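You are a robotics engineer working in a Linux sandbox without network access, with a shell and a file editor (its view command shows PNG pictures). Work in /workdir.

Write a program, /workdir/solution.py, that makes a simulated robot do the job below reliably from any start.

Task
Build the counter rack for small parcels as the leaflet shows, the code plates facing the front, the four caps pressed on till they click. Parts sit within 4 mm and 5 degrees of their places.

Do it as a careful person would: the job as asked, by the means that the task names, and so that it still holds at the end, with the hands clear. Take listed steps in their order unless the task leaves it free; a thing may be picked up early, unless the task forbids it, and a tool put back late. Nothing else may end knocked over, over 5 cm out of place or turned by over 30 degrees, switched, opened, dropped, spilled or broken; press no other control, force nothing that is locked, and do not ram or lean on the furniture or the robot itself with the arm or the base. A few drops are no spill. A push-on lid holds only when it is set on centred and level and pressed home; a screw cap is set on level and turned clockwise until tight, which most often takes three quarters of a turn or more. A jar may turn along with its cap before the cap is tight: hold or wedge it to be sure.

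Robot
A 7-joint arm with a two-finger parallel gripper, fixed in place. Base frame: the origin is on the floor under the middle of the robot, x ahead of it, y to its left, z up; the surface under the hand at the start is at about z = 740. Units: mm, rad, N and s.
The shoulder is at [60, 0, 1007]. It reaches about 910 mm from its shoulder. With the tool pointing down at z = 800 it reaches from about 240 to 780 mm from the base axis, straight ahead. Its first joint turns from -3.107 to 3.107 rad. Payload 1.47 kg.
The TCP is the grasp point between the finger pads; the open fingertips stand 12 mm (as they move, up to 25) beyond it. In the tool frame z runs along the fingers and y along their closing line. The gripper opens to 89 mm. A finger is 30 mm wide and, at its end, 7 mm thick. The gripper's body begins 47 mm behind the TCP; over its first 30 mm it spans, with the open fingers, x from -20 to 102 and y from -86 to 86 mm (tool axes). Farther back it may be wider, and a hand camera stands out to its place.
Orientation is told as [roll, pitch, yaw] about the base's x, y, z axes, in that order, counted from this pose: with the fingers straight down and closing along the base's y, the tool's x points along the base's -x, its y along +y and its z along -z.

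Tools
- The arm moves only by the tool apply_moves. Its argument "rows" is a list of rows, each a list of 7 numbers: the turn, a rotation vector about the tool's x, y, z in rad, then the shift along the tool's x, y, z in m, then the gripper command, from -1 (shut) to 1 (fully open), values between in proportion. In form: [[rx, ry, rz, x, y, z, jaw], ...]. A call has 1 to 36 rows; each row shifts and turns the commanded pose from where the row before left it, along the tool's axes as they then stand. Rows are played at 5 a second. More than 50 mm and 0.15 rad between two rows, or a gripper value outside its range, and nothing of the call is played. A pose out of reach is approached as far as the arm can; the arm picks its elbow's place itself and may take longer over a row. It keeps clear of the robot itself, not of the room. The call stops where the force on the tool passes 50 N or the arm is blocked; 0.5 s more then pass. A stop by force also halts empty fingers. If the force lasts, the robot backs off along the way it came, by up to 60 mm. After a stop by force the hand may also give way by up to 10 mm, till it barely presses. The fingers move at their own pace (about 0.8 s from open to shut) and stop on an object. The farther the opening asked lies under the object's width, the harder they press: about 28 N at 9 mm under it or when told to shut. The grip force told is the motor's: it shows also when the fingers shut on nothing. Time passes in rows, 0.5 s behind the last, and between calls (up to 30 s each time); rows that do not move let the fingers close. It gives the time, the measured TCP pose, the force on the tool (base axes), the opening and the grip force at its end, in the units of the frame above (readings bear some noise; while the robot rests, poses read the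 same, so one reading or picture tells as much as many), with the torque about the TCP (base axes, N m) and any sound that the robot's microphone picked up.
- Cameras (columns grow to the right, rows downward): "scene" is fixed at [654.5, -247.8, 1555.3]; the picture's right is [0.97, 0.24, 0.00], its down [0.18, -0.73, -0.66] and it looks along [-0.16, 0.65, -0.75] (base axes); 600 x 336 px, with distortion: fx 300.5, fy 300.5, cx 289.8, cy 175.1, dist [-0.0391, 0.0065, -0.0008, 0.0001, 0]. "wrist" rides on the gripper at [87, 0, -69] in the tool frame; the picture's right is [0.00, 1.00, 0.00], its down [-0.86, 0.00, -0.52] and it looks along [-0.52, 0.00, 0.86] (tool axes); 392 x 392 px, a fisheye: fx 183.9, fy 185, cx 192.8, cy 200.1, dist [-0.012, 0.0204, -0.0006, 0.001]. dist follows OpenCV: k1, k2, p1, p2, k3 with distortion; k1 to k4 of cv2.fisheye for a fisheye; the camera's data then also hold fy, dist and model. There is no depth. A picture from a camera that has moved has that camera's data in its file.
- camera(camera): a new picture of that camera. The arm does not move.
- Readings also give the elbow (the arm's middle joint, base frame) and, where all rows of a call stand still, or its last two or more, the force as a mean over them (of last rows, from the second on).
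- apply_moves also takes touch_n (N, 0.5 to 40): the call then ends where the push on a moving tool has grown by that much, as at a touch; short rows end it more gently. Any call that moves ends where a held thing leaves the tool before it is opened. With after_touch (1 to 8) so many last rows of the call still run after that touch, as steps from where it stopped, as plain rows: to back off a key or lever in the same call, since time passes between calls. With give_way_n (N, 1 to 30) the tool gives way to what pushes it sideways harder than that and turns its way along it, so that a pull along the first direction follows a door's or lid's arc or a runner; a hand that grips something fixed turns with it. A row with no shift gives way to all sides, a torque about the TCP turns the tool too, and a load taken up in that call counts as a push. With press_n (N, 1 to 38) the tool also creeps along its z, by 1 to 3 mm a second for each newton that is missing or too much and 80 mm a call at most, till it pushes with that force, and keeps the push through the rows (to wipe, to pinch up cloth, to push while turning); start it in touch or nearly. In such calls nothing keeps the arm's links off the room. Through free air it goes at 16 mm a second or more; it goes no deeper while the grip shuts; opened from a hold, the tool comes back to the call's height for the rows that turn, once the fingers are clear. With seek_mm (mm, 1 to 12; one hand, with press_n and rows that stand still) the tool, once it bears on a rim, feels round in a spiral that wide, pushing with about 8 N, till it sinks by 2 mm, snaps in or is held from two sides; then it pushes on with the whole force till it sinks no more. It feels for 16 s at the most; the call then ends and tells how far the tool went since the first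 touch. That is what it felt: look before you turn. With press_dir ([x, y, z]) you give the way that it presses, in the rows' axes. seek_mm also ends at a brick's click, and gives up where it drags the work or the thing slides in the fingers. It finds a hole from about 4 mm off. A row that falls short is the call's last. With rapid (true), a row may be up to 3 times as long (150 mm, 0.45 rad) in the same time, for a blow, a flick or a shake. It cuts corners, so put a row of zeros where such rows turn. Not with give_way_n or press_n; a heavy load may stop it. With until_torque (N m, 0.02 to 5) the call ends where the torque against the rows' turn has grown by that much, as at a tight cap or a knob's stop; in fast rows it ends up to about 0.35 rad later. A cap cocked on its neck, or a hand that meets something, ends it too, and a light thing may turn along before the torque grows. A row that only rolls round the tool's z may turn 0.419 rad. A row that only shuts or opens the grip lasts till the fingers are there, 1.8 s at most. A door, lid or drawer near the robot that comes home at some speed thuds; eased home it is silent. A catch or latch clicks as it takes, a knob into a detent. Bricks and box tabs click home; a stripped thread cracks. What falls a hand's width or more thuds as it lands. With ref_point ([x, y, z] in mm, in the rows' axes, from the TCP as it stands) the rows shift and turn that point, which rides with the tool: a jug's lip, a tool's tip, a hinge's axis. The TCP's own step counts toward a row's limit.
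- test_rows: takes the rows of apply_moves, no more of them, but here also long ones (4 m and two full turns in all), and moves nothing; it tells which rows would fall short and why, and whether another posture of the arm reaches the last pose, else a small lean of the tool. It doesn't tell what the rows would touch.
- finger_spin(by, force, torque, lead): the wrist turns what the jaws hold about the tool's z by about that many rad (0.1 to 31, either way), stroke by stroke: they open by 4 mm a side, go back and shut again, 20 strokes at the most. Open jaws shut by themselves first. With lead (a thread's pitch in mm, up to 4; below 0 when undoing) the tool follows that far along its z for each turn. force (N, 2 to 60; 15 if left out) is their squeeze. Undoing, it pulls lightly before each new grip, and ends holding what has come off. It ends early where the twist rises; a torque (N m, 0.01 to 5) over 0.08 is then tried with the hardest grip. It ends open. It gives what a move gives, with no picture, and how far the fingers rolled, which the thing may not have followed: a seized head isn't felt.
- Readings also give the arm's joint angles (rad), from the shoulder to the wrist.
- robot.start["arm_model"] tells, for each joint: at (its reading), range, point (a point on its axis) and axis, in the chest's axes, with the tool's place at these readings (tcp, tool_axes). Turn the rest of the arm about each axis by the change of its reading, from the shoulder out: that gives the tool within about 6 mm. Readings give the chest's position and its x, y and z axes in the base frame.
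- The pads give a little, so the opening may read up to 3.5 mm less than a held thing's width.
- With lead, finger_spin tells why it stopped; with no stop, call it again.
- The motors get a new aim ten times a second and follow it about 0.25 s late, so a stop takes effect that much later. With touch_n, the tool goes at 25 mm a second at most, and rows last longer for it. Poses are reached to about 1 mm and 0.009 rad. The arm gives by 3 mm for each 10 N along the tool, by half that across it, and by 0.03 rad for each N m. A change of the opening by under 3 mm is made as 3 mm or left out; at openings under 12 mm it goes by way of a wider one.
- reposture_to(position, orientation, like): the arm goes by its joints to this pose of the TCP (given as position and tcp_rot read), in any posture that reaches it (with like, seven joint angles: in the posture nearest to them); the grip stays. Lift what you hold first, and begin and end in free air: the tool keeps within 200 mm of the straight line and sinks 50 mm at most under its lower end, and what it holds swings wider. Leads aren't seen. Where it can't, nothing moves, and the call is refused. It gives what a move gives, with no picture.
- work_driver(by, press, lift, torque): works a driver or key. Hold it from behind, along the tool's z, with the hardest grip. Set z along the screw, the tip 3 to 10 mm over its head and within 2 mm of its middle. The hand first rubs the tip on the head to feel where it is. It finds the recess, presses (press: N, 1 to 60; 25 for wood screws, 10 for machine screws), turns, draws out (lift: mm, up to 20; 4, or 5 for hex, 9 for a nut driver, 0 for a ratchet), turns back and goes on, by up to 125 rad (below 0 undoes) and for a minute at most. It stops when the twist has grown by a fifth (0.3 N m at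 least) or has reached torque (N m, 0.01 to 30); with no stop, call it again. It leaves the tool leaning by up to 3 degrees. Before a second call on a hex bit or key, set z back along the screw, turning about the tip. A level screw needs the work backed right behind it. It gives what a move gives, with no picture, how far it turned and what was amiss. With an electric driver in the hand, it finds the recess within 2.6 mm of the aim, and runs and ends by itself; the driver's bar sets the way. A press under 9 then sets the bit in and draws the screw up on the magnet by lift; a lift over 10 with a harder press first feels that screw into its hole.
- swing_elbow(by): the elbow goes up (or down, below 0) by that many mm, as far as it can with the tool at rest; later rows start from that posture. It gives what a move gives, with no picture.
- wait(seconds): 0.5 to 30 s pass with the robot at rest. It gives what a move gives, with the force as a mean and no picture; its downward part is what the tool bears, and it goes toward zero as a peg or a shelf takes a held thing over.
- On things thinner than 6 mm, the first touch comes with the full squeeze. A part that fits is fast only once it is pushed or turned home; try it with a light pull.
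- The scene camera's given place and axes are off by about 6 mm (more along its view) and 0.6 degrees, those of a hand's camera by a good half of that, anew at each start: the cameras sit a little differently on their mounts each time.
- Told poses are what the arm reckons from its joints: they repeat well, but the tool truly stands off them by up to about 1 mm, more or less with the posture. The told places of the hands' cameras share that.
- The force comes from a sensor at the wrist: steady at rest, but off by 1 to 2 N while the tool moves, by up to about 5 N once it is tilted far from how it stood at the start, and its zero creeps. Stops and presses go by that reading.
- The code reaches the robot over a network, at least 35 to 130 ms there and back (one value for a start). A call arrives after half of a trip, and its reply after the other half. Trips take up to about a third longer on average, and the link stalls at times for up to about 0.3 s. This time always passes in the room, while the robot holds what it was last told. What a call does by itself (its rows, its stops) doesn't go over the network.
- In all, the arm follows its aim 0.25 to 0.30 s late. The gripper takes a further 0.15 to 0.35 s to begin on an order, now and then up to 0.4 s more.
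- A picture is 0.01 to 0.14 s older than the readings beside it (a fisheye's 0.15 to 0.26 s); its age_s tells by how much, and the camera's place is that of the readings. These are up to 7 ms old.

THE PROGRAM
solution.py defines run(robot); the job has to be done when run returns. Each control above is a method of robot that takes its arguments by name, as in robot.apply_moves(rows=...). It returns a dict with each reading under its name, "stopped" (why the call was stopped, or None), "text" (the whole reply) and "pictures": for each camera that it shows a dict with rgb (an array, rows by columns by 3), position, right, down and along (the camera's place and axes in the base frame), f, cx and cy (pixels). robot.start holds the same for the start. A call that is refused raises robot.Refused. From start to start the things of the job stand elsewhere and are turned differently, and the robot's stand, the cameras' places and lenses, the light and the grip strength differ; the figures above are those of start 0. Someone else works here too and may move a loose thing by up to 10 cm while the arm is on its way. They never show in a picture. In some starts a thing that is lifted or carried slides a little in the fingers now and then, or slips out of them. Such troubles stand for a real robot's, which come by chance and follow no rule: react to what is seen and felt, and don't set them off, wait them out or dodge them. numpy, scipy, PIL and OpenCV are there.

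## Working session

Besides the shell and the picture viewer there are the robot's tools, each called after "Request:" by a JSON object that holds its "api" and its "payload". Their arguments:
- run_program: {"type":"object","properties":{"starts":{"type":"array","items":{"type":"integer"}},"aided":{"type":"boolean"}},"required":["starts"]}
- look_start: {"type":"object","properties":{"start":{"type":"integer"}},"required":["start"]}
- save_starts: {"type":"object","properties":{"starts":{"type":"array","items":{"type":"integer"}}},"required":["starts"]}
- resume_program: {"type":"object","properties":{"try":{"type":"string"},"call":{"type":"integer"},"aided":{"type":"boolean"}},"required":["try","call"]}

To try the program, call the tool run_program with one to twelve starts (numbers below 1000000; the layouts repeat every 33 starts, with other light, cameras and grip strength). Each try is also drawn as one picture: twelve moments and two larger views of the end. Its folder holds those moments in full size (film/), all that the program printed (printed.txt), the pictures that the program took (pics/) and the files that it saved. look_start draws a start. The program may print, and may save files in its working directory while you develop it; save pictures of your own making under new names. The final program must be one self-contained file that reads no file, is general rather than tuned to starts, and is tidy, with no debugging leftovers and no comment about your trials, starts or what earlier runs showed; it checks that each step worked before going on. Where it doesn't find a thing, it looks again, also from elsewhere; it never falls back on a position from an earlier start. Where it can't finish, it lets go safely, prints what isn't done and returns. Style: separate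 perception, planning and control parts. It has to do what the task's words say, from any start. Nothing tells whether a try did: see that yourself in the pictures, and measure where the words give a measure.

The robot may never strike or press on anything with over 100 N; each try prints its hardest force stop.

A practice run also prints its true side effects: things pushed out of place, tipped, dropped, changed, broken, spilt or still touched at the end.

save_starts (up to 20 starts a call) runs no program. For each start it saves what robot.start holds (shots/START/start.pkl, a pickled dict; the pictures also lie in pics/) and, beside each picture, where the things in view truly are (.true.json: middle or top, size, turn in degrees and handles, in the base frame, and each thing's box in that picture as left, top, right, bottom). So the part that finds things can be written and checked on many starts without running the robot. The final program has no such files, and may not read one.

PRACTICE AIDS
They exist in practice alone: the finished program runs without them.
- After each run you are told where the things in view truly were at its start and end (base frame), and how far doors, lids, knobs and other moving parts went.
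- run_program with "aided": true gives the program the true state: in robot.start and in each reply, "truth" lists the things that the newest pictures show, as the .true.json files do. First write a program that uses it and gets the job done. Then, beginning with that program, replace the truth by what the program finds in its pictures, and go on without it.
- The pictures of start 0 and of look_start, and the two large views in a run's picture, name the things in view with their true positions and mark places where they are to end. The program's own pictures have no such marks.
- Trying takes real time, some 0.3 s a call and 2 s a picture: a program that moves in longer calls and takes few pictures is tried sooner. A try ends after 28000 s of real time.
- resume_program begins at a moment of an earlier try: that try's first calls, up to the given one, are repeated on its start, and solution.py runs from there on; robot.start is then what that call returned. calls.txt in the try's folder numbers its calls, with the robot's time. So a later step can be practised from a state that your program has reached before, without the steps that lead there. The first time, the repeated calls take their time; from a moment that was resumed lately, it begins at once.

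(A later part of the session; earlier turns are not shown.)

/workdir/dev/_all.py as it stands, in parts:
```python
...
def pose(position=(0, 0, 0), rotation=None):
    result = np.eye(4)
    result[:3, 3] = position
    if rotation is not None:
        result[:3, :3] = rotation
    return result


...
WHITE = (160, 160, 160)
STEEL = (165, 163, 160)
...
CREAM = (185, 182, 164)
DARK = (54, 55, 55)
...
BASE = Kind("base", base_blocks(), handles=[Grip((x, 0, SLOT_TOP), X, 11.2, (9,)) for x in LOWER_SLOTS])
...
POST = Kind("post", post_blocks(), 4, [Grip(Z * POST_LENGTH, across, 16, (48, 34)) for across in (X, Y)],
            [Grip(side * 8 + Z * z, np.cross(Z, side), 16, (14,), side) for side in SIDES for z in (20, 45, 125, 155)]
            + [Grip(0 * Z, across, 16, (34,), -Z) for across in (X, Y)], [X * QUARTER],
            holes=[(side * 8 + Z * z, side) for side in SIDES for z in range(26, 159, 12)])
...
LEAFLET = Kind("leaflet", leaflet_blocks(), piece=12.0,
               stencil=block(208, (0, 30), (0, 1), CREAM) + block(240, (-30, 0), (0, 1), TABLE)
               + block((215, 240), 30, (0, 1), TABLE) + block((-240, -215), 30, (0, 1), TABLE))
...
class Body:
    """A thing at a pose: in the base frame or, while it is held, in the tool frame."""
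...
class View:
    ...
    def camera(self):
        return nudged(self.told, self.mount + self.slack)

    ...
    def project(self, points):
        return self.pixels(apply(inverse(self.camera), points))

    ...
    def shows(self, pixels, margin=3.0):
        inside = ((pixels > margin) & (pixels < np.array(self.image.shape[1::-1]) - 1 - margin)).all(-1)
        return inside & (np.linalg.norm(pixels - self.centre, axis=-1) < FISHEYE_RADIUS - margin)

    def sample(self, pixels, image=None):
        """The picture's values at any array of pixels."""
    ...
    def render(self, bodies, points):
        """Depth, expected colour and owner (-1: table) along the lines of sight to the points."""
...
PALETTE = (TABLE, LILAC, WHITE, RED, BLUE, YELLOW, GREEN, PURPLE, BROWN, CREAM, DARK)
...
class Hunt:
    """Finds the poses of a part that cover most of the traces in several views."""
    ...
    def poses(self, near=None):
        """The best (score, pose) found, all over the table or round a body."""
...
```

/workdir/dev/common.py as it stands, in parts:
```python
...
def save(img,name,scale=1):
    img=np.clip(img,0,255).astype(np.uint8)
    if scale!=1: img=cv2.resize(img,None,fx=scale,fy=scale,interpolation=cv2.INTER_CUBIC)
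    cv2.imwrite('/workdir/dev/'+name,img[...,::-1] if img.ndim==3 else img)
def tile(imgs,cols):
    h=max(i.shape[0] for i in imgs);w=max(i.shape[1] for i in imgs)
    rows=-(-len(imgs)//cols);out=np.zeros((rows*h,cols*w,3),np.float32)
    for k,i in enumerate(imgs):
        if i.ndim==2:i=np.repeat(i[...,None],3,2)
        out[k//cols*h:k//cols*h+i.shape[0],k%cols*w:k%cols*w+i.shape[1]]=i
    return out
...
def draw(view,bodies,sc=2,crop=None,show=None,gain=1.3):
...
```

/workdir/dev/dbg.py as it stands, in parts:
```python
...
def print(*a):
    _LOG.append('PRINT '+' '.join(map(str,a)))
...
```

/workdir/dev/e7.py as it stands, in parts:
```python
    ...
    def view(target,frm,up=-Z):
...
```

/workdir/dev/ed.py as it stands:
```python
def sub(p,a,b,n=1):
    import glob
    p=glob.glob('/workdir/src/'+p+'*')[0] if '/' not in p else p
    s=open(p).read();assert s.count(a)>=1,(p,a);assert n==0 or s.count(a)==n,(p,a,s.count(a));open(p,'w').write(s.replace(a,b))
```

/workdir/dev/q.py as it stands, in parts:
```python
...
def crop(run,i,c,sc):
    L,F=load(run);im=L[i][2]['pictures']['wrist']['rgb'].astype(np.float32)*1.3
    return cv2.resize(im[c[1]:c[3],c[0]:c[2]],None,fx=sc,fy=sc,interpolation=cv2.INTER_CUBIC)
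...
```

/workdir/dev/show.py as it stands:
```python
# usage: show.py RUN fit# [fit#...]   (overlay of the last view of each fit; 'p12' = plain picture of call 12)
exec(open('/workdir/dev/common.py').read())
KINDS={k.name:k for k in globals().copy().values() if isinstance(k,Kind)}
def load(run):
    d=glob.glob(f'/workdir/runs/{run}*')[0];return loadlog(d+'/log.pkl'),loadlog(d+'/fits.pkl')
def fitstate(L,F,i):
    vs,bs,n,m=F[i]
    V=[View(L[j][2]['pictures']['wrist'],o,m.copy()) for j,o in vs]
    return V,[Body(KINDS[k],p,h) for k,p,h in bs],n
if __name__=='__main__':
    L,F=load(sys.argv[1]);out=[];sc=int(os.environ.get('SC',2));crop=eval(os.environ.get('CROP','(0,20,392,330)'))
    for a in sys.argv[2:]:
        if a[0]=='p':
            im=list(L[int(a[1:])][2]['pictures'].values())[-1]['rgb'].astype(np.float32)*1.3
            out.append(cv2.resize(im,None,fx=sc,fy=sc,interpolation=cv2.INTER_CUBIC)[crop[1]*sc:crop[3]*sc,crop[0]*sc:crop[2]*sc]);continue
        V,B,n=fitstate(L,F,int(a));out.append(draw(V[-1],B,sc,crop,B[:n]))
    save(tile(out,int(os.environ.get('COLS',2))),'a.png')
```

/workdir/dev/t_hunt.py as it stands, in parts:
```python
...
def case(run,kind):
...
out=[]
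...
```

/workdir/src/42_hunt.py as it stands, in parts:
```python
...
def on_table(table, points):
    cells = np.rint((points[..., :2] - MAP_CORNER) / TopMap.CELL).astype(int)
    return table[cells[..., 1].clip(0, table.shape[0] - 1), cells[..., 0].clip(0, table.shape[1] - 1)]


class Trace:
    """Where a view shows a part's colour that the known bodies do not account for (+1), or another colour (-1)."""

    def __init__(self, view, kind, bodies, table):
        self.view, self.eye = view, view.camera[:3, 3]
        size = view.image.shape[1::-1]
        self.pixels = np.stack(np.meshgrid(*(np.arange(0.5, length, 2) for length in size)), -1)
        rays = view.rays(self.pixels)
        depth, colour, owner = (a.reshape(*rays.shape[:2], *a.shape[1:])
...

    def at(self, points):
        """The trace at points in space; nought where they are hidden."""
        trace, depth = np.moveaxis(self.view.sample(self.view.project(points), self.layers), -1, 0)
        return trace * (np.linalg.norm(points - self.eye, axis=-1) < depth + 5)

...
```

View /workdir/dev/a.png

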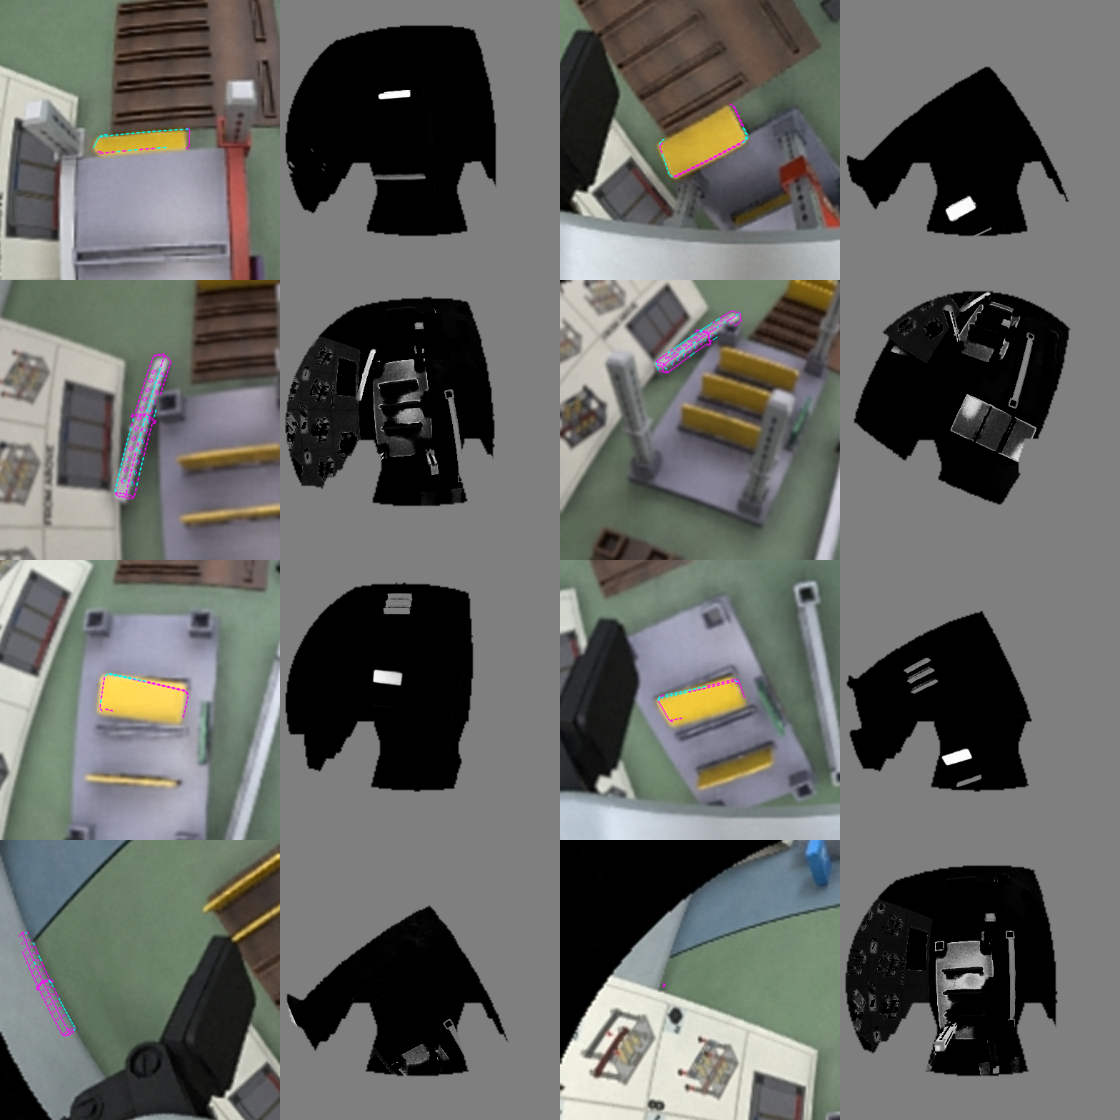

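```bash
cd /workdir; python - <<'E'
import sys;sys.path.insert(0,'/workdir/dev')
from ed import sub
sub('20','DARK = (54, 55, 55)','GREY = (96, 98, 96)\nDARK = (54, 55, 55)')
sub('42','''            return shares[..., list({PALETTE.index(WHITE if c == STEEL else c) for c in colours})].sum(-1)
''','''            pale = WHITE in colours or STEEL in colours
            return shares[..., [c in colours or pale and c in (WHITE, GREY) for c in PALETTE]].sum(-1)
''')
sub('40','BROWN, CREAM, DARK)\nMAP','BROWN, CREAM, GREY, DARK)\nMAP')
E
cat > /tmp/t.py <<'E'
exec(open('/workdir/dev/t_hunt.py').read().split("out=[]")[0])
views,B,table=case('018_start5',POST);out=[]
H=Hunt(views,POST,B,table);P=H.poses();print(np.round([p[0] for p in P[::4]],2));b=Body(POST,P[0][1]);print(b.middle,b.pose[2,:3])
base=[x for x in B if x.kind is BASE][0]
for v,t in list(zip(views,H.traces))[1:4]:
    c=v.project(base.middle+Z*40).astype(int).clip(100,292);crop=(c[0]-100,c[1]-100,c[0]+100,c[1]+100)
    out+=[draw(v,B+[b],2,crop,[b]),cv2.resize((t.layers[crop[1]:crop[3],crop[0]:crop[2],0]+1)*127,(400,400))]
save(tile(out[::2]+out[1::2],3),'a.png')
E
python /tmp/t.py
```

```text
[0.15 0.13 0.12 0.11 0.11 0.09 0.07 0.06 0.06 0.04]
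[1064.05  387.99  756.52] [ 0.06  1.   -0.08]
```

View /workdir/dev/a.png

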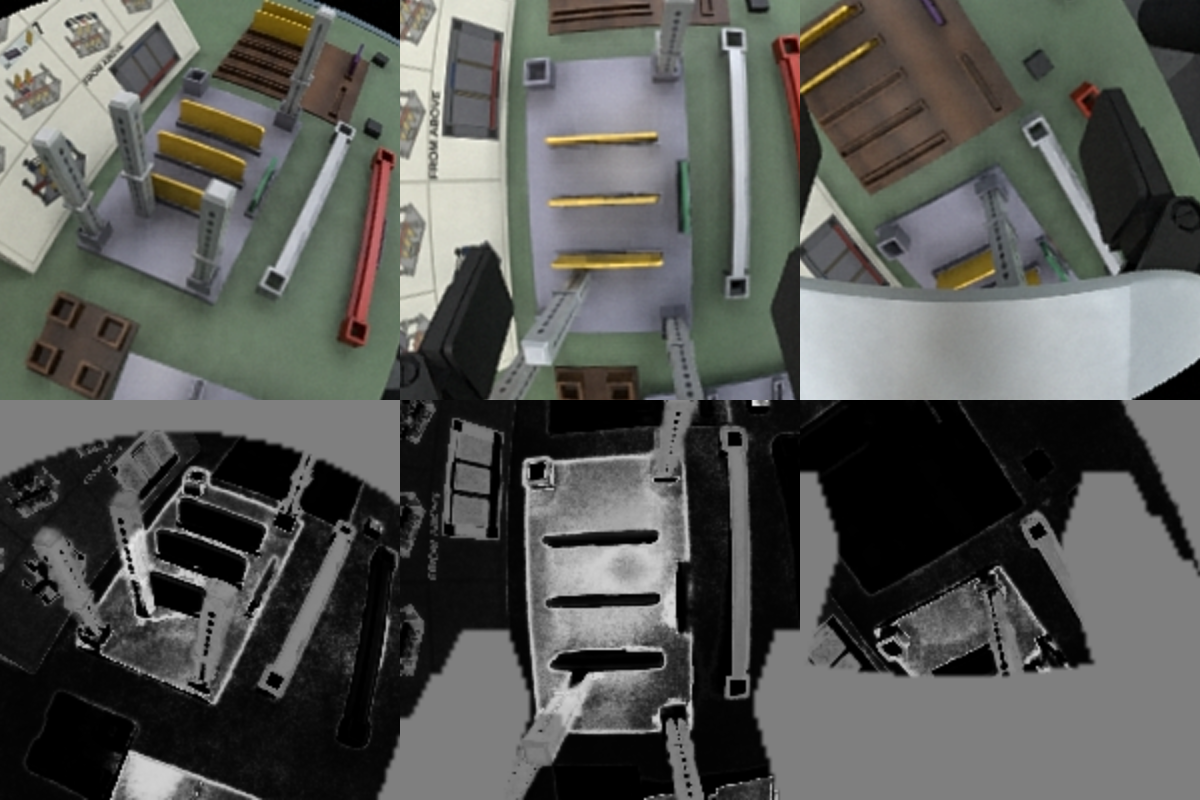

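```bash
cd /workdir; python - <<'E'
import sys;sys.path.insert(0,'/workdir/dev')
from ed import sub
sub('20','GREY = (96, 98, 96)\n','')
sub('40','BROWN, CREAM, GREY, DARK)\nMAP','BROWN, CREAM, DARK)\nMAP')
s=open('src/42_hunt.py').read()
a=s.index('class Trace:');b=s.index('    def at(self, points):')
s=s[:a]+'''def tone(colours):
    return np.log(np.asarray(colours, np.float32) + 12)


def likeness(seen, meant):
    """How well a tone passes for another under other light; strong colours vary the most."""
    miss = seen - meant
    brighter = miss.mean(-1)
    square = miss.var(-1) + (0.15 * (np.abs(brighter) - 0.45).clip(0)) ** 2
    return (1 + square / (0.02 + 0.25 * meant.std(-1)) ** 2) ** -1.5


class Trace:
    """Where a view shows a part's colour that the known bodies do not account for (+1), or another colour (-1)."""

    def __init__(self, view, kind, bodies, table):
        self.view, self.eye = view, view.camera[:3, 3]
        size = view.image.shape[1::-1]
        self.pixels = np.stack(np.meshgrid(*(np.arange(0.5, length, 2) for length in size)), -1)
        rays = view.rays(self.pixels)
        depth, colour, owner = (a.reshape(*rays.shape[:2], *a.shape[1:])
                                for a in view.render([*bodies, view.hand], self.eye + rays.reshape(-1, 3)))
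        beyond = (owner < 0) & (on_table(table, self.eye + rays * depth[..., None]) == 0)
        blind = cv2.dilate((beyond | (owner == len(bodies)) | ~view.shows(self.pixels)).astype(np.uint8), np.ones((7, 7)))

        seen, meant = tone(cv2.GaussianBlur(view.image, (0, 0), 0.7)), tone(colour)
        excess, cast = view.sample(self.pixels, seen) - meant, np.zeros((len(bodies) + 2, 3), np.float32)
        for index in np.unique(owner):
            pixels = (owner == index) & (blind == 0)
            cast[index] = np.median(excess[pixels], axis=0) if pixels.sum() > 600 else cast[-1]
        behind = cv2.resize(meant + cast[owner], size, interpolation=cv2.INTER_NEAREST)
        other = np.max([likeness(seen, np.roll(behind, step, (0, 1))) for step in itertools.product((-2, 0, 2), repeat=2)], 0)
        own, *trim = (likeness(seen, tone(0.85 * np.array(c)) + cast[-1]) for c in dict.fromkeys(c for _, c in kind.shape.blocks))
        other = other.clip(0.1)
        own = np.max([own, *np.minimum(trim, other)], 0) if trim else own

        trust = np.array([0.4 if body.kind is LEAFLET else 1.0 for body in bodies] + [0, 1])[owner] * (1 - blind)
        trace = (own - other) / (own + other)
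        self.layers = np.dstack([np.minimum(trace, trace * cv2.resize(trust, size)) * cv2.resize(1 - blind, size),
                                 cv2.resize(depth, size)]).astype(np.float32)

'''+s[b:]
open('src/42_hunt.py','w').write(s)
E
python /tmp/t.py; cp dev/a.png dev/b.png; python dev/t_hunt.py
```

```text
[0.1  0.08 0.08 0.07 0.07 0.06 0.05 0.05 0.04 0.04]
[638.24 445.51 778.08] [-0.94 -0.24  0.22]
019_start5 1.7 1.3 s [0.31 0.3  0.3  0.3  0.29 0.29 0.29 0.29 0.28 0.28]
[618.45 317.58 760.57] [-0.73  0.03 -0.68]
019_start8 1.6 1.3 s [0.3  0.29 0.27 0.27 0.26 0.25 0.24 0.23 0.22 0.2 ]
[700.   369.52 750.  ] [ 0.98 -0.19  0.01]
018_start4 1.8 1.3 s [0.32 0.32 0.32 0.31 0.31 0.31 0.31 0.31 0.31 0.3 ]
[461.98 360.12 762.16] [-0.94  0.11  0.34]
018_start5 1.7 1.4 s [0.1  0.08 0.08 0.07 0.07 0.06 0.05 0.05 0.04 0.04]
[638.24 445.51 778.08] [-0.94 -0.24  0.22]
```

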